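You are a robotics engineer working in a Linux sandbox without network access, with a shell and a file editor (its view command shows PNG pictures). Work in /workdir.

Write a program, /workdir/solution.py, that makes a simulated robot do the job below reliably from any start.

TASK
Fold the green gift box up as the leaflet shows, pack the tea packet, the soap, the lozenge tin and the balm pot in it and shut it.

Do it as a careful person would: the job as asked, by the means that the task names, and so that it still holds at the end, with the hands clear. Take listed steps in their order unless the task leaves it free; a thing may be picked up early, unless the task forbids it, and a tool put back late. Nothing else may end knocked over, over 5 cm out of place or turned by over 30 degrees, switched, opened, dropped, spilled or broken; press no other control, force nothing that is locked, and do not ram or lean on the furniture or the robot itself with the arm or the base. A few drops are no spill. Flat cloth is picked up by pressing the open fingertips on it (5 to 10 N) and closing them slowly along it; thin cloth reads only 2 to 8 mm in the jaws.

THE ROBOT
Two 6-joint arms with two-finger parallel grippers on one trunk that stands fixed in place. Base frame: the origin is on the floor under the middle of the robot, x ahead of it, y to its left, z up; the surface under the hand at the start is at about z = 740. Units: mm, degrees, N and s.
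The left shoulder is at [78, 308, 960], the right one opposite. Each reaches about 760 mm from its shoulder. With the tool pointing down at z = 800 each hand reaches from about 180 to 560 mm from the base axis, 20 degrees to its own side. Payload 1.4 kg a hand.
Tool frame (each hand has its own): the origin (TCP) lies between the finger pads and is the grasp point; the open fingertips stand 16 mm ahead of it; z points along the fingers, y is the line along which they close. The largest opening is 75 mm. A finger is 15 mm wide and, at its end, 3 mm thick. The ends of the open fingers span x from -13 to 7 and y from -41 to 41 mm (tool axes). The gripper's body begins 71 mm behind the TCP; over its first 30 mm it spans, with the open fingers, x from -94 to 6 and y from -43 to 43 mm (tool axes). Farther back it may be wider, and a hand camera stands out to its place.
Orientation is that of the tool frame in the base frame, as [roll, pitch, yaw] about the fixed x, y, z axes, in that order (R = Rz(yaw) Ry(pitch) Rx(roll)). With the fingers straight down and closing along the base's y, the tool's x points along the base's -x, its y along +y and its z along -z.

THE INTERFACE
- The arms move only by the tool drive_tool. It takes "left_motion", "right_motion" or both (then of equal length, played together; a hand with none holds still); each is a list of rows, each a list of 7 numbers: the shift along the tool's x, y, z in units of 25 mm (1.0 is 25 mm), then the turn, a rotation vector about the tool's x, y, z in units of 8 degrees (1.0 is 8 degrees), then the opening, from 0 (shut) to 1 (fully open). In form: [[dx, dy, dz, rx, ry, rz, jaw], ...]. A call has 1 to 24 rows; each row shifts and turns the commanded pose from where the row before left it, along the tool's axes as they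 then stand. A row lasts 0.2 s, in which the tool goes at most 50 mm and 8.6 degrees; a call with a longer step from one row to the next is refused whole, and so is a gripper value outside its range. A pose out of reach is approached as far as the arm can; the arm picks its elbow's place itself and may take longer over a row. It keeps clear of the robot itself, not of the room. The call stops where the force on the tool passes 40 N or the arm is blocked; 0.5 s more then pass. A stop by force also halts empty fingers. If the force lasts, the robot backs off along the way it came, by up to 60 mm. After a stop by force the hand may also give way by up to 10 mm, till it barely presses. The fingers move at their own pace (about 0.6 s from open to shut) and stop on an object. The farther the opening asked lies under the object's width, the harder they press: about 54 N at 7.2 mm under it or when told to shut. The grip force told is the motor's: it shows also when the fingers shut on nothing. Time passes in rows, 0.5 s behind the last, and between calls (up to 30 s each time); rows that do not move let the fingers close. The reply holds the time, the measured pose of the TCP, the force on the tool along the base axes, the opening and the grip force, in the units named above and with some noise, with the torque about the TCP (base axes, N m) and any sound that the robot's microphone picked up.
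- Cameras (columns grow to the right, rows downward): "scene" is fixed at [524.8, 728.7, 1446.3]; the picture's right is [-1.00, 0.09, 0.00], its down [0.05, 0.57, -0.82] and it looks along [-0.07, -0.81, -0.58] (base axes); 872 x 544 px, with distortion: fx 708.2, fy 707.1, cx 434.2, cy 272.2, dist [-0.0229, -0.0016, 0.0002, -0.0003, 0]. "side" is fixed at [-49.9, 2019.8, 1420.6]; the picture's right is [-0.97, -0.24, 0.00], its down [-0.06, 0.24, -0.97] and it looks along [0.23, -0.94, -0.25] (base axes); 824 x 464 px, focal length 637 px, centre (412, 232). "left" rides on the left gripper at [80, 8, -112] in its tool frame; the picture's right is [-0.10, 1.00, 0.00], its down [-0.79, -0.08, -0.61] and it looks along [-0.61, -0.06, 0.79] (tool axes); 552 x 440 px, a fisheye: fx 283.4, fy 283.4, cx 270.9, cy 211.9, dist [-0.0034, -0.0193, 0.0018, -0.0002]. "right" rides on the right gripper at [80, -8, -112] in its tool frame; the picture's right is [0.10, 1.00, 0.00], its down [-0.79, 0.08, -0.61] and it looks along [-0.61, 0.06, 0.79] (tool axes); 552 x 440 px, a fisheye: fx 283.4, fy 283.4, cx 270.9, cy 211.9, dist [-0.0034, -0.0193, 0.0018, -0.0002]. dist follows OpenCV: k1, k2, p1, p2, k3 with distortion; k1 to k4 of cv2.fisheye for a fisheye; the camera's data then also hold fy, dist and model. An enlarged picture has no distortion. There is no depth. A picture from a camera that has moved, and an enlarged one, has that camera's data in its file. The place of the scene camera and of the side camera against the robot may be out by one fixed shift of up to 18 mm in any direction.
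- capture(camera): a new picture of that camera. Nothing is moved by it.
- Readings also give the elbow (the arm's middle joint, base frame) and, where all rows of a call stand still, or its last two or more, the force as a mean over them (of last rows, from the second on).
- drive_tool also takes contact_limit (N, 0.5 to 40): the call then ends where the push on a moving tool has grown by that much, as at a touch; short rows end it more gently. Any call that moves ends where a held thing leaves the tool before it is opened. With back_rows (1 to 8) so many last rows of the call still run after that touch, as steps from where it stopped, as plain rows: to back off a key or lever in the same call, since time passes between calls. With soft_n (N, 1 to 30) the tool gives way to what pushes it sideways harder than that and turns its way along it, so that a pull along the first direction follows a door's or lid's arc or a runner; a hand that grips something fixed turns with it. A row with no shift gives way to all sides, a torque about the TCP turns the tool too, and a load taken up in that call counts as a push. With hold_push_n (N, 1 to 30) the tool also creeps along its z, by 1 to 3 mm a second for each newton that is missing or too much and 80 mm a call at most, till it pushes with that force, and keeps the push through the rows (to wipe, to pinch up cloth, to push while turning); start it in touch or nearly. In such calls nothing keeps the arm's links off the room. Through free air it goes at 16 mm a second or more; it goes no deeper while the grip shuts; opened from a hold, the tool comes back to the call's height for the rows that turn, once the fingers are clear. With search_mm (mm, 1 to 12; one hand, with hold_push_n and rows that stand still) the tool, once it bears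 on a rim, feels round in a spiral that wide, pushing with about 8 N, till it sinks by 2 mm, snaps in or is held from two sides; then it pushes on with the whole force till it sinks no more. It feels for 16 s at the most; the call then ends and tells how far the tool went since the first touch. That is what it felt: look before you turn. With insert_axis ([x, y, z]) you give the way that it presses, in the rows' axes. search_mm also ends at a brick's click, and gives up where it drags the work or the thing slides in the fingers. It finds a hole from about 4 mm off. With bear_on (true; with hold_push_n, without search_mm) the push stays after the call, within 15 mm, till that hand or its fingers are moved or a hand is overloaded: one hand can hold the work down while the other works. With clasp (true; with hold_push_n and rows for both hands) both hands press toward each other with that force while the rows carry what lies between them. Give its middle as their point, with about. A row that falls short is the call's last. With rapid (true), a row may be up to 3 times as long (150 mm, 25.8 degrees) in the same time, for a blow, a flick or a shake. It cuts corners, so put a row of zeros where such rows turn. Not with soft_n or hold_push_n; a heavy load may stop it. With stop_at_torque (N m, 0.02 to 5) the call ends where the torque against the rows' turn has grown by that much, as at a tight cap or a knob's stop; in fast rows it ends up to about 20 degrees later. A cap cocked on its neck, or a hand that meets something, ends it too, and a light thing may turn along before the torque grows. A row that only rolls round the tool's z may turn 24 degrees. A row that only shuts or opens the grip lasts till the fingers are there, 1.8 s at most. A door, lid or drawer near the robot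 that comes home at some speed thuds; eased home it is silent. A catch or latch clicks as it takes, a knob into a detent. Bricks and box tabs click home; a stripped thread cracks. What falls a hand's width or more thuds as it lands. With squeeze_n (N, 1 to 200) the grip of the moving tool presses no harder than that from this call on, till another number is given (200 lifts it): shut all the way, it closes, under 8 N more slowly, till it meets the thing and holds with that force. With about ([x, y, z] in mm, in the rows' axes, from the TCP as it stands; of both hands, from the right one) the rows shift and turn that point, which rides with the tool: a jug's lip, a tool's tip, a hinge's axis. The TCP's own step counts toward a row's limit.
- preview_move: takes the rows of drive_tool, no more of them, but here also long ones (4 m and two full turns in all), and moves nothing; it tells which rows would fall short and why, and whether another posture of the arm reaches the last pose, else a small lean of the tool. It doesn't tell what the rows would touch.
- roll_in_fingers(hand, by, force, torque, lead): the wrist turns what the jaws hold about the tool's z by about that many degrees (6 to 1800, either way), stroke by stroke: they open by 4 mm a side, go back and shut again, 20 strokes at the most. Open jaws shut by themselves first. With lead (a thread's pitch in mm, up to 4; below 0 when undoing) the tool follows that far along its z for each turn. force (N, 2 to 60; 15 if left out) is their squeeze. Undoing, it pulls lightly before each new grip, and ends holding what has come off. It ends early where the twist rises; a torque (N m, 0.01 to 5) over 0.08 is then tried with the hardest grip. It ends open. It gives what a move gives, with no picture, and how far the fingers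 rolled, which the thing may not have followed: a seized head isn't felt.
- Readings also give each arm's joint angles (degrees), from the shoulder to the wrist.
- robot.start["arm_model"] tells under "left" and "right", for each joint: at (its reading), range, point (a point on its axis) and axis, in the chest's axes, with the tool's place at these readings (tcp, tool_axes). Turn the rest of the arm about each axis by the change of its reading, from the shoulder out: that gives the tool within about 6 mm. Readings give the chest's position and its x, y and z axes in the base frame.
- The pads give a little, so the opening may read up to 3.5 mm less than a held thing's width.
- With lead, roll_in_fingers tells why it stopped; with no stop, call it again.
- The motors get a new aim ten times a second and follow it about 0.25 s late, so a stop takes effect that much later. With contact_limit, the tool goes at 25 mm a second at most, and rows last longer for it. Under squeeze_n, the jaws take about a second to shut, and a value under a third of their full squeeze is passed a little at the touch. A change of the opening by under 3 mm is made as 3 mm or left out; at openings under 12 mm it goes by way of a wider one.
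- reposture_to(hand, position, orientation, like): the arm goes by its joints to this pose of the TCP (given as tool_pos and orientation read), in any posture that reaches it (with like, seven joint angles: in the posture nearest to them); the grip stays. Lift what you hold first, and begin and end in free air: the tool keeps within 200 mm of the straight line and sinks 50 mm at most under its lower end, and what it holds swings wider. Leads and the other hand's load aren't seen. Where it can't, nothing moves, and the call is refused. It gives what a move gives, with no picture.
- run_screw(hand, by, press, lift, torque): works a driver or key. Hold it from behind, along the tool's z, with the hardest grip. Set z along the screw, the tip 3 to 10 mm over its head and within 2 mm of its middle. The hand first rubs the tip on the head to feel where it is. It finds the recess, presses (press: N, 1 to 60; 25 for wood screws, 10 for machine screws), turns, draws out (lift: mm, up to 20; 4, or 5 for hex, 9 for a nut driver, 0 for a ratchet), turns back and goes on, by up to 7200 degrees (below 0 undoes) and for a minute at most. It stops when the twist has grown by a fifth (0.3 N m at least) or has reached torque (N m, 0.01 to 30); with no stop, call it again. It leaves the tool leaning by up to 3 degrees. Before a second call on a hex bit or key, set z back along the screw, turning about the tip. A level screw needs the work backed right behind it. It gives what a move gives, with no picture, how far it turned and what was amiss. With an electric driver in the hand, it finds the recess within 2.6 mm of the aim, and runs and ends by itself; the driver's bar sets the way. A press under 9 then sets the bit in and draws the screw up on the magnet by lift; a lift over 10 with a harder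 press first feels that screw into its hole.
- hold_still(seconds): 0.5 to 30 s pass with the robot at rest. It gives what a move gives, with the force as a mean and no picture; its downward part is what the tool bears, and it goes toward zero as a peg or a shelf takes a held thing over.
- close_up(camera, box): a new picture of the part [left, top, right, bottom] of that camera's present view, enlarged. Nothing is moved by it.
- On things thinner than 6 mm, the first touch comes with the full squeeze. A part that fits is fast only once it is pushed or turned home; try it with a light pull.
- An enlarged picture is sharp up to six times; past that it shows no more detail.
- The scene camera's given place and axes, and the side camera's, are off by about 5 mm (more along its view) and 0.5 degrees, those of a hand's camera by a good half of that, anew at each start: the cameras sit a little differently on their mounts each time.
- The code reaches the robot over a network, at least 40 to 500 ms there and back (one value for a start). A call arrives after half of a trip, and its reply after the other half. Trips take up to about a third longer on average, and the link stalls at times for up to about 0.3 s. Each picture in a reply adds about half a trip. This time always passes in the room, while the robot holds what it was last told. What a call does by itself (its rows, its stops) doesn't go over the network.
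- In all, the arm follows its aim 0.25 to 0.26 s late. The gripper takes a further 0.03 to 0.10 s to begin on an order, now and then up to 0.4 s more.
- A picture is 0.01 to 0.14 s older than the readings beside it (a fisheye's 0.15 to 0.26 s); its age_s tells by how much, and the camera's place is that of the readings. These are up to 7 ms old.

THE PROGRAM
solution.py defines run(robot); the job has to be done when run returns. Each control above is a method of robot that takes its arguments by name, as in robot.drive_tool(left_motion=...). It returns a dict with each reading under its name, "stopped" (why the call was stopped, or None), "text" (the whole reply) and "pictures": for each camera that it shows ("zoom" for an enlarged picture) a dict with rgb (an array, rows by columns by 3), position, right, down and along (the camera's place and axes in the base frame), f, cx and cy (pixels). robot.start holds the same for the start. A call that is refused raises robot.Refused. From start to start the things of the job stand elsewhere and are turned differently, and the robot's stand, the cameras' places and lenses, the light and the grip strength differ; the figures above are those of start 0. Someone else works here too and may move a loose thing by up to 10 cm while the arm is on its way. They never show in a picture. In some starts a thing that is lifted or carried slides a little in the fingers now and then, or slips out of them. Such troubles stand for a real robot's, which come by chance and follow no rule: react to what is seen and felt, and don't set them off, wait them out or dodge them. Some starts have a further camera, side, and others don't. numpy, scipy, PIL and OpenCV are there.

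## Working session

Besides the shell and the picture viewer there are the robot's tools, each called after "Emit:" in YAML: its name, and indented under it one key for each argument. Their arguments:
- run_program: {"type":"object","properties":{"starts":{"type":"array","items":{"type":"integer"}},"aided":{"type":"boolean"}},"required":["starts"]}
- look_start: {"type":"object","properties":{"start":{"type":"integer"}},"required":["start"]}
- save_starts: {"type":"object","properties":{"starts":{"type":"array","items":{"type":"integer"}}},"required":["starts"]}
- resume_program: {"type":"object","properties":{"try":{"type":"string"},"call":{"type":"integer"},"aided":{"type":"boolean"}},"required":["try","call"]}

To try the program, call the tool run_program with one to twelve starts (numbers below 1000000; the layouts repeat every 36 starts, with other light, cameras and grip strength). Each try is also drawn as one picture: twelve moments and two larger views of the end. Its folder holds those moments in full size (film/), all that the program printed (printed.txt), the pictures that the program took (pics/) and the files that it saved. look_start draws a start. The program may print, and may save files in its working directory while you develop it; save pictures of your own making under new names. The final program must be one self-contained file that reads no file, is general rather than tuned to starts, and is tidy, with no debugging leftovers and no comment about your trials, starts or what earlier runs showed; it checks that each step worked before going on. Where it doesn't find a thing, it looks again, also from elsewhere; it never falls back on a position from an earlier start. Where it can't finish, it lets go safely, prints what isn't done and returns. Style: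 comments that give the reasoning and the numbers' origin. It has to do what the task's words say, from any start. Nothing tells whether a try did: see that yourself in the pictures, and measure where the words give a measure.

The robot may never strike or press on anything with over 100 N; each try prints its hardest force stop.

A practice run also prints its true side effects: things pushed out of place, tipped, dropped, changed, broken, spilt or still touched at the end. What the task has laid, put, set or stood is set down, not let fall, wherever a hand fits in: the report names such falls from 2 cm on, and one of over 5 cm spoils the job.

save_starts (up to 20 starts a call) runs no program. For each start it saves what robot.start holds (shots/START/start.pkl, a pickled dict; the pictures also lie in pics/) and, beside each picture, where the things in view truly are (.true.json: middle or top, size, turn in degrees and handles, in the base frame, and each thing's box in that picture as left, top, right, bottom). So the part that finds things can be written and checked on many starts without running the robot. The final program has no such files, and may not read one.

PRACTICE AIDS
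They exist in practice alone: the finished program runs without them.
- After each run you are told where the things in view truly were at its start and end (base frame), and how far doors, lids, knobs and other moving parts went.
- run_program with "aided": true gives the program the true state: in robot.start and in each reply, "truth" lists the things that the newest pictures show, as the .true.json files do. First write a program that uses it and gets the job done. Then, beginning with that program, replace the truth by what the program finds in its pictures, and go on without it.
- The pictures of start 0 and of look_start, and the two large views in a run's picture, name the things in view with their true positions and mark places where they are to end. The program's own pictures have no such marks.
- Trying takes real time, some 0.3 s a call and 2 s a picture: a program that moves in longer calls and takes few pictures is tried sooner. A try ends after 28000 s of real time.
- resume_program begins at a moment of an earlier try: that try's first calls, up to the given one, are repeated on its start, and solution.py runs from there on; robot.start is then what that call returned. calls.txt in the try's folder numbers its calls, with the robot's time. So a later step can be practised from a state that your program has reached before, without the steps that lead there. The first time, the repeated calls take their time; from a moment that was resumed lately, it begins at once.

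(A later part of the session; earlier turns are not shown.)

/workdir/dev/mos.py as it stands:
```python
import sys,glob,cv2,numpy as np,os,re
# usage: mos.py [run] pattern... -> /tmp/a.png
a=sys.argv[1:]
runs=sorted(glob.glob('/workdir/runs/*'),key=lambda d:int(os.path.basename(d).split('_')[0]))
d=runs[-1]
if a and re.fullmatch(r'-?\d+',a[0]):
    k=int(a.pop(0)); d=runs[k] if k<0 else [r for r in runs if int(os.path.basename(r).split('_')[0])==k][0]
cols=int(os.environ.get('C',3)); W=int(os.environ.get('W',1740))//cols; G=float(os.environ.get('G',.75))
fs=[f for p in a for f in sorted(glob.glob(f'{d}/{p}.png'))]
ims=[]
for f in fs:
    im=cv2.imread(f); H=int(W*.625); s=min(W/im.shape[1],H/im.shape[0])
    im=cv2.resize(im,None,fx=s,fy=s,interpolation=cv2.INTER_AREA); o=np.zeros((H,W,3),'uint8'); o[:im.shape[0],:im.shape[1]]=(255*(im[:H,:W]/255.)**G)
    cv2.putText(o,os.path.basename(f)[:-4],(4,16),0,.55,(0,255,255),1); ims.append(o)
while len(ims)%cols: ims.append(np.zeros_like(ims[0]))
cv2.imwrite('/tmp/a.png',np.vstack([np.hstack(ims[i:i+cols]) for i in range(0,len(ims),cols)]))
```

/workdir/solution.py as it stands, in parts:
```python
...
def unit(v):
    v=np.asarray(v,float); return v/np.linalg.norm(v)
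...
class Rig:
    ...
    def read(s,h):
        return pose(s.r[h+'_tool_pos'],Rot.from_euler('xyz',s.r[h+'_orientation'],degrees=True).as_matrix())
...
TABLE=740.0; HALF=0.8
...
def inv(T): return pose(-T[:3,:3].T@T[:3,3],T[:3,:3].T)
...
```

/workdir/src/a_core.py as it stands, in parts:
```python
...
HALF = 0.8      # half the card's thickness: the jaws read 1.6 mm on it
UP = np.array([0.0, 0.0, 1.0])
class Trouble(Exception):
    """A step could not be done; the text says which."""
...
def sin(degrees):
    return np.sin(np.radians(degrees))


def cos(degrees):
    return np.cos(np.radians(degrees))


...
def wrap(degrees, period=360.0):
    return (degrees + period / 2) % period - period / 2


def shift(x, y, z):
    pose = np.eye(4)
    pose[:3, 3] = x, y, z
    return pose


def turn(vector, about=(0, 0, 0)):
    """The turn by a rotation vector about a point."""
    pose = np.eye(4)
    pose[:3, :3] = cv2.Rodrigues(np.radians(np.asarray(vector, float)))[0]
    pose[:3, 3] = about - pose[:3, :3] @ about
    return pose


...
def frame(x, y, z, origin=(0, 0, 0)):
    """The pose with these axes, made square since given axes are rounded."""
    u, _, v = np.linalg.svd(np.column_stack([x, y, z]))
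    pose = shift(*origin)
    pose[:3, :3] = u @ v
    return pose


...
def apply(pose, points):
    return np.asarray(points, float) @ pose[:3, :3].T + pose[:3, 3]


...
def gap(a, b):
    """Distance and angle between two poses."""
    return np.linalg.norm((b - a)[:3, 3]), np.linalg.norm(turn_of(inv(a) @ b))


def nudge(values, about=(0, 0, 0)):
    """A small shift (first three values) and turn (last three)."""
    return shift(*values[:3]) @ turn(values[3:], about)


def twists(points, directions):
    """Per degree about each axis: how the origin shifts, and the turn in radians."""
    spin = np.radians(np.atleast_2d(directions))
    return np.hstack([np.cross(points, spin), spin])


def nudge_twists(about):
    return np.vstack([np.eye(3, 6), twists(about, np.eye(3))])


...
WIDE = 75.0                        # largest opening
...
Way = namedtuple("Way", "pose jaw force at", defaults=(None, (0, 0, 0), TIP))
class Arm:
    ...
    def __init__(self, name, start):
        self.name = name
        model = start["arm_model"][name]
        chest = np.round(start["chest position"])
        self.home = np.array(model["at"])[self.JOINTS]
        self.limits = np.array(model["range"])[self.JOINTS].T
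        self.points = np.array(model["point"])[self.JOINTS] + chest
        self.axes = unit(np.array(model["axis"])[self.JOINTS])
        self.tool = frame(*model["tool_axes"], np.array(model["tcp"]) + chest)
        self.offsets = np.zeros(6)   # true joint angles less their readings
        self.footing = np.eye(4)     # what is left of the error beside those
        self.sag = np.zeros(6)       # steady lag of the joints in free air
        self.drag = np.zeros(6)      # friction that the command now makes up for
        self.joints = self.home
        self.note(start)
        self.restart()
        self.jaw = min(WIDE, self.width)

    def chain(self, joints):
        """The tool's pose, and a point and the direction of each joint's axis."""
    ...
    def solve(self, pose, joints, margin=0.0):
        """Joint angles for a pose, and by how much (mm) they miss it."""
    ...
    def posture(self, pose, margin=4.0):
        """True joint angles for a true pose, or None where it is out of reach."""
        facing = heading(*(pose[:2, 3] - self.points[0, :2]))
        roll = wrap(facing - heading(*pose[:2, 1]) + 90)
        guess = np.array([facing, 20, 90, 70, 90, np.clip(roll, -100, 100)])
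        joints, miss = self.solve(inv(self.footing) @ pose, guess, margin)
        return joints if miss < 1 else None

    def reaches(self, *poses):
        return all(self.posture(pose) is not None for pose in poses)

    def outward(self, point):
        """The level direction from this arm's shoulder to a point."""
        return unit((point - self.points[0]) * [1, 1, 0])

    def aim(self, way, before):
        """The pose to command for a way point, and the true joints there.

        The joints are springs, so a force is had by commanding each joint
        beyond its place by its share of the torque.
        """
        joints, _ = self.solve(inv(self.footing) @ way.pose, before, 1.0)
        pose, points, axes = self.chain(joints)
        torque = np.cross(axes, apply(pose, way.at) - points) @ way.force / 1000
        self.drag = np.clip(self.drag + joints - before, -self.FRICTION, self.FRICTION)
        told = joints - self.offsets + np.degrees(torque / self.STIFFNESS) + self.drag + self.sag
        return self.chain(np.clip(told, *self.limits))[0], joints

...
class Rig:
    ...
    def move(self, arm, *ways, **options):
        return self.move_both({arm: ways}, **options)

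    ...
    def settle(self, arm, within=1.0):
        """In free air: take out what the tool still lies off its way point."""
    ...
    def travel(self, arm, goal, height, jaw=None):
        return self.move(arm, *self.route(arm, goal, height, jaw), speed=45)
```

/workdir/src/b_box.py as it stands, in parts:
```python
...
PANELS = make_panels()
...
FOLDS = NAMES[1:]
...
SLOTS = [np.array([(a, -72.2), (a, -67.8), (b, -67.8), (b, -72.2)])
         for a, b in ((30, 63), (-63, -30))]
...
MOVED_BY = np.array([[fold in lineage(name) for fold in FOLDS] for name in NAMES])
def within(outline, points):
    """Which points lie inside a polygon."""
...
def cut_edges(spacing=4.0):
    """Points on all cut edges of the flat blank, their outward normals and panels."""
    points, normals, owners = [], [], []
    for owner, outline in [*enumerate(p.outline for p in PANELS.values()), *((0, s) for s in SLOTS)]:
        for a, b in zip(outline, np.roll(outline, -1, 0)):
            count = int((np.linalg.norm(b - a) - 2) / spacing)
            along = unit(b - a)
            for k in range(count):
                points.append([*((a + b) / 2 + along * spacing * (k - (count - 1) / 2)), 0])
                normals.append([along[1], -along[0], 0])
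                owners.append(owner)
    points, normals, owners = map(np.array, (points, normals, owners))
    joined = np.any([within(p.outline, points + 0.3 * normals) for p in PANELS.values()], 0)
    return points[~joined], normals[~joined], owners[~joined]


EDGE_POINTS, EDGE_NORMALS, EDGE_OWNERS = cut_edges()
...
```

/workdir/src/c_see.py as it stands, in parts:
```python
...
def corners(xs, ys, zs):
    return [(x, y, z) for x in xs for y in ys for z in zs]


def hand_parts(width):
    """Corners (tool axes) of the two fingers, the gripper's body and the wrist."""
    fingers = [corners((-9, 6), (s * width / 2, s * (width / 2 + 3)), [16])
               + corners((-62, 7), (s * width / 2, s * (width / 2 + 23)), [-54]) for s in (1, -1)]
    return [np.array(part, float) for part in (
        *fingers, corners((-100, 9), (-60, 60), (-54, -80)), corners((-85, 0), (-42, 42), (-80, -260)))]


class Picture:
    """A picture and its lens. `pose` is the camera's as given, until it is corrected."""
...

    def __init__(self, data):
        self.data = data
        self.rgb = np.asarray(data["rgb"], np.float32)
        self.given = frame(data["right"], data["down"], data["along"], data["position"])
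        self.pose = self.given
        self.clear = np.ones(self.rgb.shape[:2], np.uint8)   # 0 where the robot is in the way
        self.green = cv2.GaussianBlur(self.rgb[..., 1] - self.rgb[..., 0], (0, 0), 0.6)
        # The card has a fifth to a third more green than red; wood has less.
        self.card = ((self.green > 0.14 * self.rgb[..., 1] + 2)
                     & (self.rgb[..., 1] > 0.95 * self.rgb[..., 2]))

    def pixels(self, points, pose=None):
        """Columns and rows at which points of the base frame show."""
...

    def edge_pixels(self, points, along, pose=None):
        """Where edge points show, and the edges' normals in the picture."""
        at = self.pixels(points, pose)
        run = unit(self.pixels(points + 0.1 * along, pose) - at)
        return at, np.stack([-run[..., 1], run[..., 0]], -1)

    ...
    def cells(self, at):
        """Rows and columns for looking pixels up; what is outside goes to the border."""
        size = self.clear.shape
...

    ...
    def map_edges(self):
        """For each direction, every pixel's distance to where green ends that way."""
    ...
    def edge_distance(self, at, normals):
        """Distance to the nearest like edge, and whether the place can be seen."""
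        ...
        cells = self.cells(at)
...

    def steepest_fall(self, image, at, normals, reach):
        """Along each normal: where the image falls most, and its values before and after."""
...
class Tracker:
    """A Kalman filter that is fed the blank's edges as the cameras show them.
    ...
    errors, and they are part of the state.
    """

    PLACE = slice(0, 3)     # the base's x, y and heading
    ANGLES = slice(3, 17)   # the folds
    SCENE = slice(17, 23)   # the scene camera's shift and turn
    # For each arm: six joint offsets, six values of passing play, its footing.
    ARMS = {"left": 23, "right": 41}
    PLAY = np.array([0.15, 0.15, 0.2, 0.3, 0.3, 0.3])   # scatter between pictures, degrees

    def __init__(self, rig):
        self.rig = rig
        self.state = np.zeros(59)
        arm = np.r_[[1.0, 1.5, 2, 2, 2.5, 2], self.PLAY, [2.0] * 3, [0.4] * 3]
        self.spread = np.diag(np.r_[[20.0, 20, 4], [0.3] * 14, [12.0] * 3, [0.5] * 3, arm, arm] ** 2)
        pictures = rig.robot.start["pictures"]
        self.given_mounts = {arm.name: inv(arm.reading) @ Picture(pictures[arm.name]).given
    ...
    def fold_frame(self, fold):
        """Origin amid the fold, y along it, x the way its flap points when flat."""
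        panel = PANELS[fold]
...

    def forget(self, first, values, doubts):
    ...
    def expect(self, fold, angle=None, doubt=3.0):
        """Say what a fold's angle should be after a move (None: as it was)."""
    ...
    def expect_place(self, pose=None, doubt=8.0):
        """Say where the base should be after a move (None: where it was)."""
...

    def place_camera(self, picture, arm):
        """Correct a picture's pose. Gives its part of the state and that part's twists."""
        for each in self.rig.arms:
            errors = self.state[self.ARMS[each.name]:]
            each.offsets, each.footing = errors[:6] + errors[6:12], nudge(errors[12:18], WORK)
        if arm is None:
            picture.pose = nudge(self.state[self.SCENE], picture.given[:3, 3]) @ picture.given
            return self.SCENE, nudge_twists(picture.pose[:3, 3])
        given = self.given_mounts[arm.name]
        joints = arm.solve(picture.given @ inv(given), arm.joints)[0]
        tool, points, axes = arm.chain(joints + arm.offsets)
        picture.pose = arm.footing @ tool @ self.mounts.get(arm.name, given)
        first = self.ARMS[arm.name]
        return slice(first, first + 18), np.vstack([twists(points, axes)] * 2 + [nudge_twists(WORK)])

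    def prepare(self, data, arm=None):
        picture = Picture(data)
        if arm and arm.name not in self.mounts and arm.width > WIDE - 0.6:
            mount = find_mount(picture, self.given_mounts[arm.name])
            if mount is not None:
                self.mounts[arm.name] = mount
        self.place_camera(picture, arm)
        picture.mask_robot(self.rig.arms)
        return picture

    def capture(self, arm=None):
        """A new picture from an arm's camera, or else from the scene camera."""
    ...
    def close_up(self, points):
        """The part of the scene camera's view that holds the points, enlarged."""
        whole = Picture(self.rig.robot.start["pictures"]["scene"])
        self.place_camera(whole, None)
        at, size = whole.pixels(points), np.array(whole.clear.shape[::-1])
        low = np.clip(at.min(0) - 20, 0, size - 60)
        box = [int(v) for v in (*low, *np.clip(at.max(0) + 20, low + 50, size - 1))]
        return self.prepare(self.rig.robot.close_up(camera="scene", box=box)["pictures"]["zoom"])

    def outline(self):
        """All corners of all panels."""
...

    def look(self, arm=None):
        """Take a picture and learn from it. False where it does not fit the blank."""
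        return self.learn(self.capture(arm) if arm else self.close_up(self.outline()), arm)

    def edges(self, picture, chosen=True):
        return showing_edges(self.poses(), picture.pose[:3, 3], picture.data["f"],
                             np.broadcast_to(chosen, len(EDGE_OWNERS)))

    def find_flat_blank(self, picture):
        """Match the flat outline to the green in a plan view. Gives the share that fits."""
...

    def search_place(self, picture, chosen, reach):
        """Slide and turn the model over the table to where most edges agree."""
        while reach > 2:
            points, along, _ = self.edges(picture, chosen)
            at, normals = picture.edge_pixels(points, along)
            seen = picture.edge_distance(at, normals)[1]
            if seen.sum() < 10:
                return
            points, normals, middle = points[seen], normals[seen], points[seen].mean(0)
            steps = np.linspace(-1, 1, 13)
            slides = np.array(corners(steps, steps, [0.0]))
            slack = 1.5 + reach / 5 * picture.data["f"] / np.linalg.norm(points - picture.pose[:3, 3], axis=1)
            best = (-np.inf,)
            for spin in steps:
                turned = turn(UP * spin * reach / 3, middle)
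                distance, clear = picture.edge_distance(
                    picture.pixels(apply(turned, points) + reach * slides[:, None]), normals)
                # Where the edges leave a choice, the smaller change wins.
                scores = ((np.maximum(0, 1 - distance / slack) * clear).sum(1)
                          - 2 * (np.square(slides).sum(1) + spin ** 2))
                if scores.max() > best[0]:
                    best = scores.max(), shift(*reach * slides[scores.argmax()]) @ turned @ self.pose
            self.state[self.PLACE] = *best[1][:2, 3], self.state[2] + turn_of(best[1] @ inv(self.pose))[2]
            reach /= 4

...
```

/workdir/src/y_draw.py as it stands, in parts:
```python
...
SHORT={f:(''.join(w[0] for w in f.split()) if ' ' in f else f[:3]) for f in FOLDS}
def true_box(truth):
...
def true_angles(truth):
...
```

View /tmp/a.png

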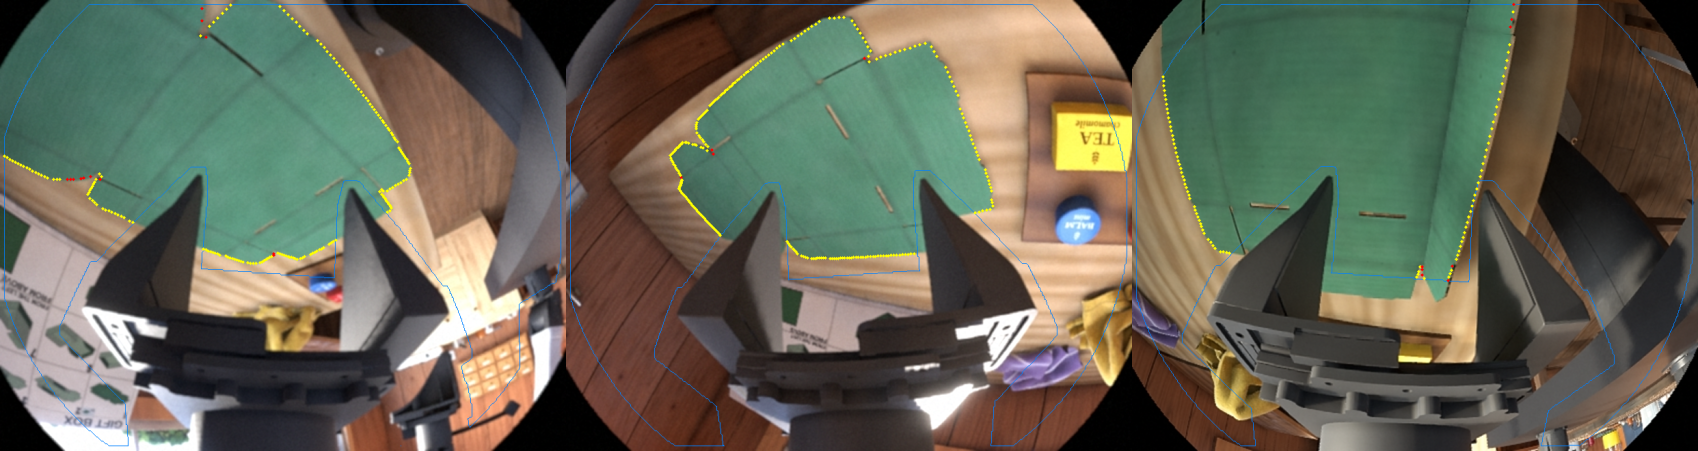

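```bash
cd /workdir/src; python3 - <<'E'
import re
s=open('b_box.py').read()
s=s.replace("""    joined = np.any([within(p.outline, points + 0.3 * normals) for p in PANELS.values()], 0)
""","""    beside = points + 0.3 * normals
    joined = (np.any([within(panel.outline, beside) for panel in PANELS.values()], 0)
              & ~np.any([within(slot, beside) for slot in SLOTS], 0))
""")
open('b_box.py','w').write(s)
s=open('c_see.py').read()
s=s.replace("corners((-100, 9), (-60, 60), (-54, -80)), corners((-85, 0), (-42, 42), (-80, -260)))]","corners((-100, 7), (-62, 62), (-70, -90)),\n        corners((-85, 0), (-42, 42), (-90, -260)))]")
s=s.replace("corners((-62, 7), (s * width / 2, s * (width / 2 + 23)), [-54])","corners((-62, 7), (s * width / 2, s * (width / 2 + 23)), (-54, -70))")
s=s.replace("""    def __init__(self, data):
        self.data = data
""","""    def __init__(self, data, arm=None):
        self.data, self.arm = data, arm
""")
a=s.index("    def place_camera"); b=s.index("    def prepare")
s=s[:a]+'''    def place_cameras(self, *pictures):
        """Pass the state on to the arms and the pictures.

        Each picture also learns which part of the state moves its camera, and how.
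        """
        for arm in self.rig.arms:
            errors = self.state[self.ARMS[arm.name]:]
            arm.offsets, arm.footing = errors[:6] + errors[6:12], nudge(errors[12:18], WORK)
        for picture in pictures:
            arm = picture.arm
            if arm is None:
                picture.pose = nudge(self.state[self.SCENE], picture.given[:3, 3]) @ picture.given
                picture.part, picture.twists = self.SCENE, nudge_twists(picture.pose[:3, 3])
                continue
            given = self.given_mounts[arm.name]
            joints = arm.solve(picture.given @ inv(given), arm.joints)[0]
            tool, points, axes = arm.chain(joints + arm.offsets)
            picture.pose = arm.footing @ tool @ self.mounts.get(arm.name, given)
            picture.part = slice(self.ARMS[arm.name], self.ARMS[arm.name] + 18)
            picture.twists = np.vstack([twists(points, axes)] * 2 + [nudge_twists(WORK)])

'''+s[b:]
s=s.replace("picture = Picture(data)\n        if arm and","picture = Picture(data, arm)\n        if arm and").replace("self.place_camera(picture, arm)\n        picture.mask_robot","self.place_cameras(picture)\n        picture.mask_robot").replace("self.place_camera(whole, None)","self.place_cameras(whole)")
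a=s.index("    def look(self"); b=s.index("    def edges(self")
s=s[:a]+'''    def look(self, *arms, scene=False):
        """Take pictures and learn from them. False where they do not fit the blank."""
        pictures = [self.capture(arm) for arm in arms]
        return self.learn(pictures + [self.close_up(self.outline())] if scene else pictures)

'''+s[b:]
a=s.index("    def search_place")
s=s[:a]+'''    def search_place(self, pictures, chosen, reach):
        """Slide and turn the model over the table to where most chosen edges agree."""
        steps = np.linspace(-1, 1, 13)
        slides = np.array(corners(steps, steps, [0.0]))
        while reach > 2:
            turns = [turn(UP * step * reach / 3, self.pose[:3, 3]) for step in steps]
            # Where the edges leave a choice, the smaller change wins.
            scores = -2 * (np.square(slides).sum(1) + np.square(steps)[:, None])
            for picture in pictures:
                points, along, _ = self.edges(picture, chosen)
                normals = picture.edge_pixels(points, along)[1]
                slack = 1.5 + reach / 5 * picture.per_mm(points)
                for row, turned in zip(scores, turns):
                    distance, clear = picture.edge_distance(
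                        picture.pixels(apply(turned, points) + reach * slides[:, None]), normals)
                    row += (np.maximum(0, 1 - distance / slack) * clear).sum(1)
            spin, slide = np.unravel_index(scores.argmax(), scores.shape)
            self.state[self.PLACE] += reach * np.r_[slides[slide, :2], steps[spin] / 3]
            reach /= 4

    def search_angle(self, pictures, k, chosen, doubt):
        """Swing fold k to where most of the chosen edges agree."""
        expected, step = self.state[3 + k], max(1.0, doubt / 8)
        best = (-np.inf, expected)
        for angle in np.arange(max(-20, expected - 3 * doubt), min(170, expected + 3 * doubt), step):
            self.state[3 + k] = angle
            score = -((angle - expected) / doubt) ** 2
            for picture in pictures:
                points, along, _ = self.edges(picture, chosen)
                distance, clear = picture.edge_distance(*picture.edge_pixels(points, along))
                slack = 1.5 + (1 + step / 2) * picture.per_mm(points)
                score += (np.maximum(-0.2, 1 - distance / slack) * clear).sum()
            best = max(best, (score, angle))
        self.state[3 + k] = best[1]

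    def measure(self, picture, reach):
        """Pixels from the model's edges to the picture's (nan: none), and their slopes."""
        points, along, index = self.edges(picture)
        at, normals = picture.edge_pixels(points, along)
        seen = picture.clear[picture.cells(at)] > 0
        points, index, at, normals = points[seen], index[seen], at[seen], normals[seen]
        slope = np.zeros((len(points), len(self.state)))
        if not seen.any():
            return np.zeros(0), slope
        offset, inside, outside = picture.steepest_fall(picture.green, at, normals, reach)
        offset[(inside < 5) | (outside > 0.5 * inside)] = np.nan
        pull = np.stack([((picture.pixels(points + 0.1 * e) - at) * normals).sum(1) * 10
                         for e in np.eye(3)], 1)
        wrench = np.hstack([pull, np.cross(points, pull)])
        folds = np.array([self.fold_frame(fold) for fold in FOLDS])
        slope[:, self.PLACE] = wrench @ nudge_twists(self.pose[:3, 3])[[0, 1, 5]].T
        slope[:, self.ANGLES] = (wrench @ twists(folds[:, :3, 3], -folds[:, :3, 1]).T
                                 * MOVED_BY[EDGE_OWNERS[index]])
        slope[:, picture.part] = -wrench @ picture.twists.T
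        return offset, slope

    def learn(self, pictures):
        """Fit the state to the pictures. False, with nothing changed, where it does not fit."""
        for picture in pictures:
            picture.map_edges()
            if picture.arm:
                self.forget(self.ARMS[picture.arm.name] + 6, np.zeros(6), self.PLAY)
        self.place_cameras(*pictures)
        before, weight = self.state.copy(), np.linalg.inv(self.spread)

        # Coarse: the place from the panels that are known, then the others in turn.
        doubts = np.sqrt(self.spread.diagonal()[self.ANGLES])
        unsure = doubts > 4
        drift, camera = np.eye(len(self.state), 2), pictures[0].twists
        drift[pictures[0].part] = -(camera[:, :3] + np.cross(camera[:, 3:], self.pose[:3, 3]))[:, :2]
        reach = 3 * np.sqrt((drift.T @ self.spread @ drift).diagonal().max())
        self.search_place(pictures, ~(MOVED_BY & unsure).any(1)[EDGE_OWNERS], max(reach, 6))
        for k in np.flatnonzero(unsure):
            unsure[k] = False
            panels = MOVED_BY[:, k] & ~(MOVED_BY & unsure).any(1)
            self.search_angle(pictures, k, panels[EDGE_OWNERS], doubts[k])

        # Fine: Gauss-Newton steps on the distances to the edges, in pixels.
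        for reach in (8, 6, 4, 3, 2, 2, 2):
            offset, slope = map(np.concatenate, zip(*(self.measure(p, reach) for p in pictures)))
            agree = np.abs(offset) < 1.2
            trust = np.nan_to_num(1 / (1 + (offset / (reach / 3)) ** 2))
            total = weight + slope.T @ (slope * trust[:, None])
            self.state += np.linalg.solve(
                total, slope.T @ np.nan_to_num(trust * offset) + weight @ (before - self.state))
            self.place_cameras(*pictures)

        self.agreement = int(agree.sum()), len(agree)
        if agree.sum() < max(25, 0.55 * len(agree)):
            self.state = before
            self.place_cameras(*pictures)
            return False
        self.spread = np.linalg.inv(total)
        return True


'''
s=s.replace('''    def edge_pixels(self''','''    def per_mm(self, points):
        return self.data["f"] / np.linalg.norm(points - self.pose[:3, 3], axis=-1)

    def edge_pixels(self''')
s=s.replace("PLAY = np.array([0.15, 0.15, 0.2, 0.3, 0.3, 0.3])","PLAY = np.array([0.2, 0.2, 0.25, 0.4, 0.4, 0.4])")
open('c_see.py','w').write(s)
E
cat > d_job.py <<'E'
# --------------------------------------------------------------------------
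# The job
# --------------------------------------------------------------------------

def pad(side, width):
    """The tip of one finger's pad (tool axes); side is +1 or -1 along the tool's y."""
    return TIP + [0, side * width / 2, 0]


def hand(point, closing, pointing=-UP, at=TIP):
    """The tool's pose with its point `at` at a point, and its y and z as given."""
    x = unit(np.cross(closing, pointing))
    return frame(x, np.cross(unit(pointing), x), unit(pointing), point) @ shift(*-np.asarray(at))


def easy_side(arm, point, closing):
    """+1 or -1: which way along a line the tool's y takes less roll of the wrist."""
    return 1 if np.cross(UP, arm.outward(point)) @ closing > 0 else -1


def leaning(arm, point, closing, least=0, at=TIP):
    """The most upright pose at a point that the arm reaches, leaning away from it."""
    closing = closing * easy_side(arm, point, closing)
    for tilt in range(least, 61, 5):
        pose = hand(point, closing, at=at)
        pose = turn(np.cross(arm.outward(point), UP) * tilt, point) @ pose
        if arm.reaches(pose, shift(*arm.outward(point) * 15 + UP * 30) @ pose):
            return pose
    raise Trouble(f"the {arm.name} hand does not reach {np.round(point)}")


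def set_after(peak):
    """The angle that a fold keeps: the card springs back by about half."""
    return max(0.0, 0.53 * (peak - 4))


class Job:
    def __init__(self, robot):
        self.rig = Rig(robot)
        self.left, self.right = self.rig.arms
        self.box = Tracker(self.rig)

    def at(self, x, y, z=0.0):
        """A point given in the box's axes."""
        return apply(self.box.pose, (x, y, z))

    def clearance(self):
        """A height at which the fingertips pass over the box and the goods."""
        return max(self.box.outline()[:, 2].max(), TABLE + 30) + 40

    def go(self, arm, pose, jaw=None):
        self.rig.travel(arm, pose, self.clearance(), jaw)

    def park(self, arm):
        point = arm.points[0] * [1, 1, 0] + [230, 0 if arm is self.left else -130, TABLE + 200]
        self.go(arm, leaning(arm, point, np.cross(UP, arm.outward(point))), WIDE)

    def look(self, *arms, scene=False):
        if not self.box.look(*arms, scene=scene):
            self.box.expect_place(doubt=35)
            if not self.box.look(*arms, scene=True):
                raise Trouble("the box is lost from sight")

    def view(self, arm, target, roll=0.0, tilt=0, height=110.0):
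        """Bring the hand's camera to where it looks at a point of the table."""
        closing = turn(UP * roll)[:3, :3] @ np.cross(UP, arm.outward(target))
        point = target + UP * height
        over = np.linalg.norm((point - arm.points[0])[:2]) - 560
        self.go(arm, leaning(arm, point - arm.outward(point) * max(over, 0), closing, tilt), WIDE)

    def survey(self):
        """Find the blank, and learn the hands' errors from views of it."""
        picture = self.box.prepare(self.rig.robot.start["pictures"]["scene"])
        if self.box.find_flat_blank(picture) < 0.3 or not self.box.learn([picture]):
            raise Trouble("the blank is not to be seen")
        for x, y, roll, tilt in ((0, 120, 0, 0), (60, 0, 75, 0), (60, 180, -75, 25)):
            self.view(self.right, self.at(x, y), roll, tilt)
            self.look(self.right)
        self.park(self.right)
        for x, y, roll in ((60, -170, 0), (0, -150, -60)):
            self.view(self.left, self.at(x, y), roll)
            self.look(self.left)
        self.park(self.left)
        self.look(scene=True)

    def slide(self, goal, spot=(0, 0)):
        """Push the blank over the table under both fingertips of the right hand."""
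        arm = self.right
        point = self.at(*spot, HALF)
        start = leaning(arm, point, np.cross(UP, arm.outward(point)))
        grip = inv(self.box.pose) @ start
        pull = unit((goal @ grip - start)[:3, 3]) * 3
        self.go(arm, shift(0, 0, 15) @ start, WIDE)
        self.rig.move(arm, start, Way(start, force=-9 * UP), Way(start, force=pull - 9 * UP),
                      Way(goal @ grip, force=pull - 9 * UP), Way(goal @ grip, force=pull - 9 * UP),
                      goal @ grip, shift(0, 0, 20) @ goal @ grip, speed=15, spin=4)
        self.box.expect_place(goal, 12)
        self.rig.move(arm, shift(0, 0, 100) @ goal @ grip)
        self.look(arm, scene=True)

    def pinch(self, fold, most_tilt=40.0, squeeze=14.0, press=22.0, along=0.0, ease=4.0):
        """Turn a flap up between one finger on its parent and one behind its edge."""
        arm, box = self.right, self.box
        panel = PANELS[fold]
        length = ((panel.outline - panel.hinge[:2]) @ panel.out[:2]).max()
        place = box.fold_frame(fold)
        side = easy_side(arm, place[:3, 3], place[:3, 0])

        def way(tilt, width, jaw, push=0.0, height=0.0, back=0.0):
            foot = pad(-side, width)
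            pose = hand((-inside, along, HALF + height), side * np.array([cos(tilt), 0, sin(tilt)]),
                        (sin(tilt), 0, -cos(tilt)), foot)
            return Way(place @ pose, jaw, place[:3, :3] @ (-back, 0, -push), foot)

        def foothold():
            return min(WIDE - 6 - length * max(0, cos(box.angle(fold))), length + 6)

        inside = foothold()
        top = length * sin(box.angle(fold))
        self.go(arm, way(0, WIDE, WIDE, height=max(top + 15, 40)).pose, WIDE)
        self.look(arm)
        place, start, inside = box.fold_frame(fold), box.angle(fold), foothold()
        first = -2 if start < 8 else 2
        self.rig.move(arm, way(first, WIDE, WIDE, height=top + 8))
        self.rig.settle(arm)
        self.rig.move(arm, way(first, WIDE, WIDE, height=-2), way(first, WIDE, WIDE, height=-2),
                      way(first, WIDE, WIDE, press)._replace(at=TIP if start < 8 else pad(-side, WIDE)), speed=20)
        note('down')
        width = inside + length * max(0, cos(start))
        self.rig.move(arm, way(first, width, width - 9, press)._replace(at=arm.way.at), squeeze_n=squeeze)
        note('squeezed')
        # While the edge sticks to the pad, tilting the hand about the inner fingertip
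        # turns the flap; once it leans far enough on the pad it slides and the jaws shut.
        ways, shuts = [], False
        for tilt in np.arange(8, most_tilt + 1, 4):
            lead = np.degrees(np.arcsin(min(1, sin(start) + inside * sin(tilt) / length)))
            width, peak = inside * cos(tilt) + length * cos(lead), tilt + lead
            if lead > 60:
                shuts = True
                break
            ways.append(way(tilt, width, width - 7, press, back=ease))
        if shuts:
            width, last = ways[-1].jaw + 7 if ways else arm.width, max(tilt, 22)
            while width > 12:
                width, tilt = width - 6, min(tilt + 4, last)
                ways.append(way(tilt, width, width - 2, press, back=ease))
            peak = min(175, tilt + np.degrees(np.arccos(max(-1, -inside * cos(tilt) / length))))
        self.rig.move(arm, *ways)
        note(f'peak {peak:.0f}', snap=True)
        width = arm.width
        opening = [way(tilt, w, w, 6) for w in np.linspace(width, WIDE, int((WIDE - width) / 15) + 2)[1:]]
        self.rig.move(arm, *opening, way(tilt, WIDE, WIDE, height=15), way(tilt / 2, WIDE, WIDE, height=length + 15),
                      way(0, WIDE, WIDE, height=length + 50))
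        box.expect_place()
        box.expect(fold, (start + set_after(peak)) / 2, 8 + abs(set_after(peak) - start) / 4)
        for child in FOLDS:
            if PANELS[child].parent == fold:
                box.expect(child)
        self.look(arm, scene=True)


E
cat > z_dev.py <<'E'
import pickle,base64,zlib,traceback,time
np.set_printoptions(precision=1,suppress=True,linewidth=200)
LOG=open('log.txt','w')
def log(*a): print(*a,file=LOG); LOG.flush()
class Proxy:
    def __init__(s,robot,n=0): s.robot=robot; s.start=robot.start; s.truth=robot.start.get('truth'); s.n=n; s.t=0; s.stops=''
    def __getattr__(s,name):
        if name=='Refused': return s.robot.Refused
        def call(**kw):
            s.n+=1; r=getattr(s.robot,name)(**kw); s.truth=r.get('truth',s.truth); s.t=r.get('t',s.t)
            if name=='drive_tool':
                odd=[l[:150] for l in r['text'].split('\n') if not l.startswith(('t:','left_','right_','chest','left joints','right joints','stops so far'))]
                if odd: log('  NOTE',s.n,odd)
            return r
        return call
def fmt(a): return ' '.join(f'{SHORT[f]}:{v:.0f}' for f,v in a.items() if abs(v)>1.5)
def truth_text():
    t=JOB.rig.robot.truth
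    if not t: return ''
    b=true_box(t); tl=[x['tilt'] for x in t if x['name']=='green gift box']
    return '| '+(' '.join(f'{v:.0f}' for v in b)+(f' tilt{tl[0]}' if tl[0]>1 else '') if b is not None else '')+' '+fmt(true_angles(t))
def snapshot(name,pts=None):
    p=JOB.box.close_up(JOB.box.outline() if pts is None else pts); cv2.imwrite(f's{JOB.rig.robot.n:04d}_{name.split()[0]}.jpg',np.uint8(p.rgb[:,:,::-1]))
def note(tag,snap=False,arm=None):
    arms=arm if isinstance(arm,tuple) else (arm or JOB.right,)
    if snap and SNAPS: snapshot(tag,apply(arms[0].pose,TIP)+np.array(corners((-70,70),(-70,70),(-10,70))))
    out=[]
    for a in arms:
        B=inv(JOB.box.pose); i=lambda v:','.join(f'{x:.0f}' for x in v)
        out.append(f'{a.name[0]}[{i(apply(B@a.pose,TIP))}] lag[{i(apply(B@a.way.pose,TIP)-apply(B@a.pose,TIP))}] F[{i(B[:3,:3]@a.force)}] w{a.width:.0f}/{a.grip:.0f}')
    log(JOB.rig.robot.n,tag,*out,truth_text())
SNAPS=True
def dump(job):
    r=job.rig.robot; job.rig.robot=None; s=dict(n=r.n,start={k:v for k,v in r.start.items() if k!='pictures'},
        cams={k:{**{a:b for a,b in v.items() if a!='rgb'},'shape':v['rgb'].shape} for k,v in r.start['pictures'].items()},
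        arms=[a.__dict__|{'way':tuple(a.way)} for a in job.rig.arms],box={k:v for k,v in job.box.__dict__.items() if k!='rig'},
        job={k:v for k,v in job.__dict__.items() if k not in('rig','left','right','box')}); job.rig.robot=r
    return pickle.dumps(s)
_learn=Tracker.learn
def learn(self,pictures):
    st=dump(JOB); s0=self.state.copy(); ok=_learn(self,pictures); r=JOB.rig.robot
    pickle.dump((st,[({k:v for k,v in p.data.items() if k!='rgb'},cv2.imencode('.jpg',np.uint8(p.rgb),[cv2.IMWRITE_JPEG_QUALITY,98,cv2.IMWRITE_JPEG_SAMPLING_FACTOR,cv2.IMWRITE_JPEG_SAMPLING_FACTOR_444])[1],p.arm and p.arm.name) for p in pictures],r.truth),open(f'k{r.n:04d}.pk','wb'))
    err=''
    if r.truth:
        b=true_box(r.truth); ta=true_angles(r.truth); d={f:self.angle(f)-v for f,v in ta.items() if abs(self.angle(f)-v)>3}
        if d: err+=' ERR '+fmt(d)
        if b is not None and (np.hypot(*(self.state[:2]-b[:2]))>14 or abs(wrap(self.state[2]-b[2]))>2): err+=f' PLACE {b}'
    log(r.n,' look',''.join(p.arm.name[0] if p.arm else 's' for p in pictures),'' if ok else 'FAILED','%d/%d'%self.agreement,' '.join(f'{v:.0f}' for v in self.state[:3]%[1e9,-1e9,360]),fmt({f:self.angle(f) for f in FOLDS}),err)
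    return ok
Tracker.learn=learn
def run(robot):
    global JOB
    if CHECK:
        s=pickle.loads(zlib.decompress(base64.b64decode(CHECK))); JOB=restore(s,Proxy(robot,s['n']))
    else: JOB=Job(Proxy(robot))
    t0=time.time()
    try: script(JOB)
    except Exception: log(traceback.format_exc())
    log('end',JOB.rig.robot.t,'real',round(time.time()-t0))
def mark(name):
    JOB.rig.robot.hold_still(seconds=.5)
    open(f'ck_{name}.pk','wb').write(dump(JOB)); log('== mark',name,'call',JOB.rig.robot.n,'t',JOB.rig.robot.t)
E
cat >> y_draw.py <<'E'
def restore(s,robot):
    robot.start={**s['start'],'pictures':{k:{**v,'rgb':np.zeros(v['shape'],'u1')} for k,v in s['cams'].items()}}
    job=Job(robot)
    for a,d in zip(job.rig.arms,s['arms']): a.__dict__.update(d); a.way=Way(*a.way)
    job.box.__dict__.update(s['box']); job.__dict__.update(s['job'])
    return job
E
cat > mk <<'E'
#!/usr/bin/env python3
# mk script.py [run# mark] -> solution.py (dev build)
import sys,glob,base64,zlib,pickle,py_compile
s=''.join(open(f).read() for f in sorted(glob.glob('/workdir/src/[a-z]_*.py')))+open('/workdir/src/'+sys.argv[1]).read()
ck=None
if len(sys.argv)>2:
    f=glob.glob(f'/workdir/runs/{sys.argv[2]}*/ck_{sys.argv[3]}.pk')[0]; b=open(f,'rb').read(); ck=base64.b64encode(zlib.compress(b)).decode(); print('resume',f.split('/')[-2],pickle.loads(b)['n'])
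open('/workdir/solution.py','w').write(s+f'\nCHECK={ck!r}\n'); py_compile.compile('/workdir/solution.py',doraise=True)
E
chmod +x mk; cat > lg <<'E'
#!/bin/bash
cd /workdir; n=$(ls runs | sort -V | tail -1 | cut -d_ -f1); for d in $(ls -d runs/${1:-$n}* | sort -V); do echo "== $d"; cut -c1-200 $d/log.txt; tail -3 $d/printed.txt; done
E
chmod +x lg; sed -e 's/{p}.png/{p}.jpg/' ../dev/mos.py > mos.py
cat > e1.py <<'E'
def script(j):
    j.survey()
    j.slide(shift(430,-230,TABLE+HALF)@turn(UP*180),(0,30)); mark('placed')
    for fold,kw in(('right side',{}),('left side',dict(squeeze=18)),('right wing',dict(squeeze=11)),('left wing',dict(ease=0)),('tuck',{})):
        log('--',fold,kw)
        for k in range(4):
            if j.box.angle(fold)>84: break
            j.pinch(fold,**kw)
        mark(fold.replace(' ',''))
E
./mk e1.py
```

```text
(no output)
```

Emit:
run_program:
  starts: [6]
  aided: true

```text
start 6: the program ran to its end; ended at 102 s after 69 calls; force stops 2, the hardest at 45 N; side effects: none; picture: runs/017_start6/film.png
truly, at the start (base frame, mm): green gift box middle [497.0, -212.0, 741.0], turned 171.0 degrees; tea packet middle [379.0, 76.0, 758.0], turned -97.0 degrees; green gift box inside top [497.0, -214.0, 742.0], turned 171.0 degrees; soap middle [395.0, 170.0, 758.0], turned -97.0 degrees; lozenge tin middle [478.0, 156.0, 757.0], turned -97.0 degrees; balm pot middle [462.0, 62.0, 757.0], turned -99.0 degrees; green gift box right side middle [388.0, -195.0, 741.0], turned to 0.0 degrees (shut 90.0, open 0.0); green gift box right back ear middle [372.0, -293.0, 741.0], turned to 0.0 degrees (shut 90.0, open 0.0); goods board middle [429.0, 116.0, 744.0], turned -99.0 degrees; green gift box right front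 ear middle [404.0, -94.0, 741.0], turned to -0.0 degrees (shut 90.0, open 0.0); green gift box back wall middle [481.0, -311.0, 741.0], turned to -0.0 degrees (shut 90.0, open 0.0); green gift box right lid wing middle [365.0, -392.0, 741.0], turned to 0.0 degrees (shut 90.0, open 0.0); green gift box front wall middle [513.0, -113.0, 741.0], turned to -0.0 degrees (shut 90.0, open 0.0); green gift box wall top middle [517.0, -87.0, 741.0], turned to -0.0 degrees (shut 90.0, open 0.0); green gift box inner wall middle [521.0, -60.0, 741.0], turned to -0.0 degrees (shut 90.0, open 0.0); green gift box lid middle [466.0, -405.0, 741.0], turned to 0.0 degrees (shut 90.0, open 0.0)
truly, at the end (base frame, mm): green gift box middle [530.0, -226.0, 741.0], turned 164.0 degrees; tea packet middle [379.0, 76.0, 758.0], turned -97.0 degrees; green gift box inside top [529.0, -227.0, 743.0], turned 164.0 degrees; soap middle [395.0, 170.0, 758.0], turned -97.0 degrees; lozenge tin middle [478.0, 156.0, 757.0], turned -97.0 degrees; balm pot middle [462.0, 62.0, 757.0], turned -99.0 degrees; green gift box right side middle [442.0, -200.0, 765.0], turned to 76.8 degrees (shut 90.0, open 0.0); green gift box right back ear middle [413.0, -296.0, 764.0], turned to -1.8 degrees (shut 90.0, open 0.0); green gift box right front ear middle [469.0, -102.0, 765.0], turned to -1.8 degrees (shut 90.0, open 0.0); green gift box back wall middle [502.0, -322.0, 741.0], turned to -0.0 degrees (shut 90.0, open 0.0); green gift box front wall middle [557.0, -130.0, 741.0], turned to 0.0 degrees (shut 90.0, open 0.0); green gift box wall top middle [565.0, -104.0, 741.0], turned to 0.0 degrees (shut 90.0, open 0.0); green gift box inner wall middle [572.0, -78.0, 741.0], turned to -0.0 degrees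 (shut 90.0, open 0.0); green gift box left side middle [636.0, -257.0, 741.0], turned to 0.1 degrees (shut 90.0, open 0.0); green gift box right lid wing middle [378.0, -389.0, 741.0], turned to 0.0 degrees (shut 90.0, open 0.0); green gift box lid middle [476.0, -414.0, 741.0], turned to 0.0 degrees (shut 90.0, open 0.0)
truly, parts that move: green gift box right side turns from 90 (shut) to 0 (open) degrees: 0 at the start, 0 to 143 on the way, 76.8 at the end; green gift box right back ear turns from 90 (shut) to 0 (open) degrees: 0 at the start, -8.6 to 0.3 on the way, -1.8 at the end; green gift box right front ear turns from 90 (shut) to 0 (open) degrees: -0 at the start, -8.5 to 0.3 on the way, -1.8 at the end; green gift box back wall turns from 90 (shut) to 0 (open) degrees: -0 at the start, -0 to 0.1 on the way, -0 at the end; green gift box right lid wing turns from 90 (shut) to 0 (open) degrees: 0 at the start, 0 to 0 on the way, 0 at the end; green gift box front wall turns from 90 (shut) to 0 (open) degrees: -0 at the start, -0 to 0.1 on the way, 0 at the end; green gift box wall top turns from 90 (shut) to 0 (open) degrees: -0 at the start, -0 to -0 on the way, 0 at the end; green gift box inner wall turns from 90 (shut) to 0 (open) degrees: -0 at the start, -0 to -0 on the way, -0 at the end
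```

```bash
cd /workdir/src; ./lg
```

```text
== runs/017_start6
0  look s  367/369 491 -223 171  
2  look r  247/254 498 -215 171  
4  look r  188/189 495 -216 171  
7  look r  152/162 495 -215 171  
10  look l  295/299 495 -216 171  
12  look l  212/215 495 -216 171  
14  look s  331/373 495 -216 171  
19  look rs  467/515 456 -223 174  
== mark placed call 20 t 36.9
-- right side {}
22  look r  145/148 455 -223 174  
26 down r[102,-4,0] lag[1,4,-1] F[-2,-1,18] w75/0 | 459 -219 174 
27 squeezed r[102,-2,-0] lag[-2,2,-0] F[3,0,19] w67/10 | 458 -219 174 
29 peak 56 r[83,-5,15] lag[7,5,6] F[13,1,22] w55/5 | 460 -219 174 rs:53
32  look rs  485/526 461 -224 173 rs:24 
34  look r  150/151 461 -224 173 rs:24 
38 down r[101,-1,2] lag[-2,1,0] F[-0,1,21] w74/1 | 465 -220 173 rs:24
39 squeezed r[98,1,2] lag[-3,-1,-0] F[-0,0,21] w70/10 | 465 -219 173 rs:25
  NOTE 40 ['stopped in row 10 (right hand): the force on the tool passed its limit at 45 N (the readings are from after the stop); the commanded pose is now the m']
41 peak 88 r[76,-2,15] lag[0,0,0] F[-3,-2,-1] w44/0 | 484 -225 170 rs:39
44  look rs  479/520 506 -227 166 rs:37 
46  look r  150/152 506 -227 166 rs:38 
50 down r[92,-3,1] lag[1,3,1] F[-0,1,20] w75/0 | 513 -224 166 rs:38
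51 squeezed r[87,-3,2] lag[3,3,0] F[3,2,22] w62/1 | 513 -223 166 rs:55
53 peak 149 r[60,-4,6] lag[-1,4,-4] F[0,-4,20] w18/6 | 513 -223 166 rs:143 rfe:-8 rbe:-9
56  look rs  486/526 507 -227 166 rs:74 
58  look r  167/167 507 -227 166 rs:74 
62 down r[66,-4,1] lag[3,4,1] F[4,4,22] w74/0 | 514 -223 166 rs:74
63 squeezed r[61,-3,1] lag[4,3,1] F[3,2,21] w62/0 | 513 -223 166 rs:87
  NOTE 64 ['stopped in row 10 (right hand): the force on the tool passed its limit at 41 N (the readings are from after the stop); the commanded pose is now the m']
65 peak 175 r[29,-13,11] lag[0,0,0] F[7,3,3] w39/1 | 527 -225 164 rs:122 rfe:-2 rbe:-2
68  look rs  482/523 522 -229 164 rs:77 rfe:-2 rbe:-2 
== mark rightside call 69 t 101.7
-- left side {'squeeze': 18}
Traceback (most recent call last):
  File "solution.py", line 1087, in run
    try: script(JOB)
         ~~~~~~^^^^^
  File "solution.py", line 1100, in script
    j.pinch(fold,**kw)
    ~~~~~~~^^^^^^^^^^^
  File "solution.py", line 957, in pinch
    self.go(arm, way(0, WIDE, WIDE, height=max(top + 15, 40)).pose, WIDE)
    ~~~~~~~^^^^^^^^^^^^^^^^^^^^^^^^^^^^^^^^^^^^^^^^^^^^^^^^^^^^^^^^^^^^^^
  File "solution.py", line 889, in go
    self.rig.travel(arm, pose, self.clearance(), jaw)
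    ~~~~~~~~~~~~~~~^^^^^^^^^^^^^^^^^^^^^^^^^^^^^^^^^^
  File "solution.py", line 315, in travel
    return self.move(arm, *self.route(arm, goal, height, jaw), speed=45)
                           ~~~~~~~~~~^^^^^^^^^^^^^^^^^^^^^^^^
  File "solution.py", line 303, in route
    raise Trouble(f"the {arm.name} hand does not reach {np.round(goal[:3, 3])}")
<run_path>.Trouble: the right hand does not reach [ 622. -254.  798.]

end 101.7 real 145
```

```bash
cd /workdir/src; python3 - <<'E'
s=open('a_core.py').read()
s=s.replace('''    def reaches(self, *poses):
        return all(self.posture(pose) is not None for pose in poses)
''','''    def strain(self, joints, way):
        """The joints are springs: degrees to command beyond their place for a force."""
        pose, points, axes = self.chain(joints)
        torque = np.cross(axes, apply(pose, way.at) - points) @ way.force / 1000
        return np.degrees(torque / self.STIFFNESS)

    def reaches(self, *ways):
        for way in ways:
            way = way if isinstance(way, Way) else Way(way)
            joints = self.posture(way.pose)
            if joints is None:
                return False
            told = joints - self.offsets + self.strain(joints, way)
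            if told[2] < self.LEAST_ELBOW - 6 or (np.clip(told, *self.limits) != told).any():
                return False
        return True
''')
s=s.replace('''        """The pose to command for a way point, and the true joints there.

        The joints are springs, so a force is had by commanding each joint
        beyond its place by its share of the torque.
        """
''','''        """The pose to command for a way point, and the true joints there."""
''').replace('''        pose, points, axes = self.chain(joints)
        torque = np.cross(axes, apply(pose, way.at) - points) @ way.force / 1000
        self.drag''','''        self.drag''').replace("np.degrees(torque / self.STIFFNESS) + self.drag","self.strain(joints, way) + self.drag")
open('a_core.py','w').write(s)
s=open('d_job.py').read()
a=s.index("        pull = unit((goal"); b=s.index("        self.box.expect_place(goal, 12)")
s=s[:a]+'''        end = goal @ grip
        force = 7 * (0.6 * unit((end - start)[:3, 3]) - UP)
        self.go(arm, shift(0, 0, 15) @ start, WIDE)
        self.rig.move(arm, start, Way(start, force=-7 * UP), Way(start, force=force),
                      Way(end, force=force), speed=15, spin=4)
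        note('slid')
        self.rig.move(arm, arm.pose, shift(0, 0, 20) @ arm.pose)
'''+s[b:]
a=s.index("        ways, shuts = [], False"); b=s.index("        note(f'peak")
s=s[:a]+'''        ways, tilt, peak = [], 4, start
        while tilt < most_tilt and arm.reaches(way(tilt + 4, width, width, press, back=ease)):
            tilt += 4
            lead = np.degrees(np.arcsin(min(0.9, sin(start) + inside * sin(tilt) / length)))
            width = min(width, inside * cos(tilt) + length * cos(max(lead, start - tilt)))
            peak = max(peak, tilt + lead)
            ways.append(way(tilt, width - 3, width - 12, press, back=ease))
            if lead > 50 and tilt >= 24:
                break
        self.rig.move(arm, *ways)
        note(f'tilted {tilt} w{width:.0f}')
        if arm.grip < 5 and peak > 55:
            self.rig.move(arm, *(way(tilt, w, w - 4, press, back=ease / 2) for w in np.arange(arm.width - 5, 8, -6)))
            peak = min(175, tilt + np.degrees(np.arccos(max(-1, -inside * cos(tilt) / length))))
'''+s[b:]
open('d_job.py','w').write(s)
E
cat > e1.py <<'E'
def script(j):
    j.survey()
    G=shift(440,-230,TABLE+HALF)@turn(UP*180)
    for fold,kw in(('right side',{}),('left side',dict(squeeze=18)),('right wing',dict(squeeze=11)),('left wing',dict(ease=0)),('tuck',{})):
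        log('--',fold,kw)
        for k in range(5):
            if j.box.angle(fold)>84: break
            if gap(j.box.pose,G)[0]>20 or gap(j.box.pose,G)[1]>6: j.slide(G,(0,30))
            j.pinch(fold,**kw)
        mark(fold.replace(' ',''))
E
./mk e1.py; sed -i 's/cut -c1-200 $d\/log.txt/grep -v -E "${X:-NOTHING}" $d\/log.txt | awk -v all=$A '"'"'all || !\/ look \/ || \/ERR|FAILED|PLACE\/'"'"' | grep -v -E "^ +[~^]+$" | cut -c1-200/' lg; cat lg
```

```text
#!/bin/bash
cd /workdir; n=$(ls runs | sort -V | tail -1 | cut -d_ -f1); for d in $(ls -d runs/${1:-$n}* | sort -V); do echo "== $d"; grep -v -E "${X:-NOTHING}" $d/log.txt | awk -v all=$A 'all || !/ look / || /ERR|FAILED|PLACE/' | grep -v -E "^ +[~^]+$" | cut -c1-200; tail -3 $d/printed.txt; done
```

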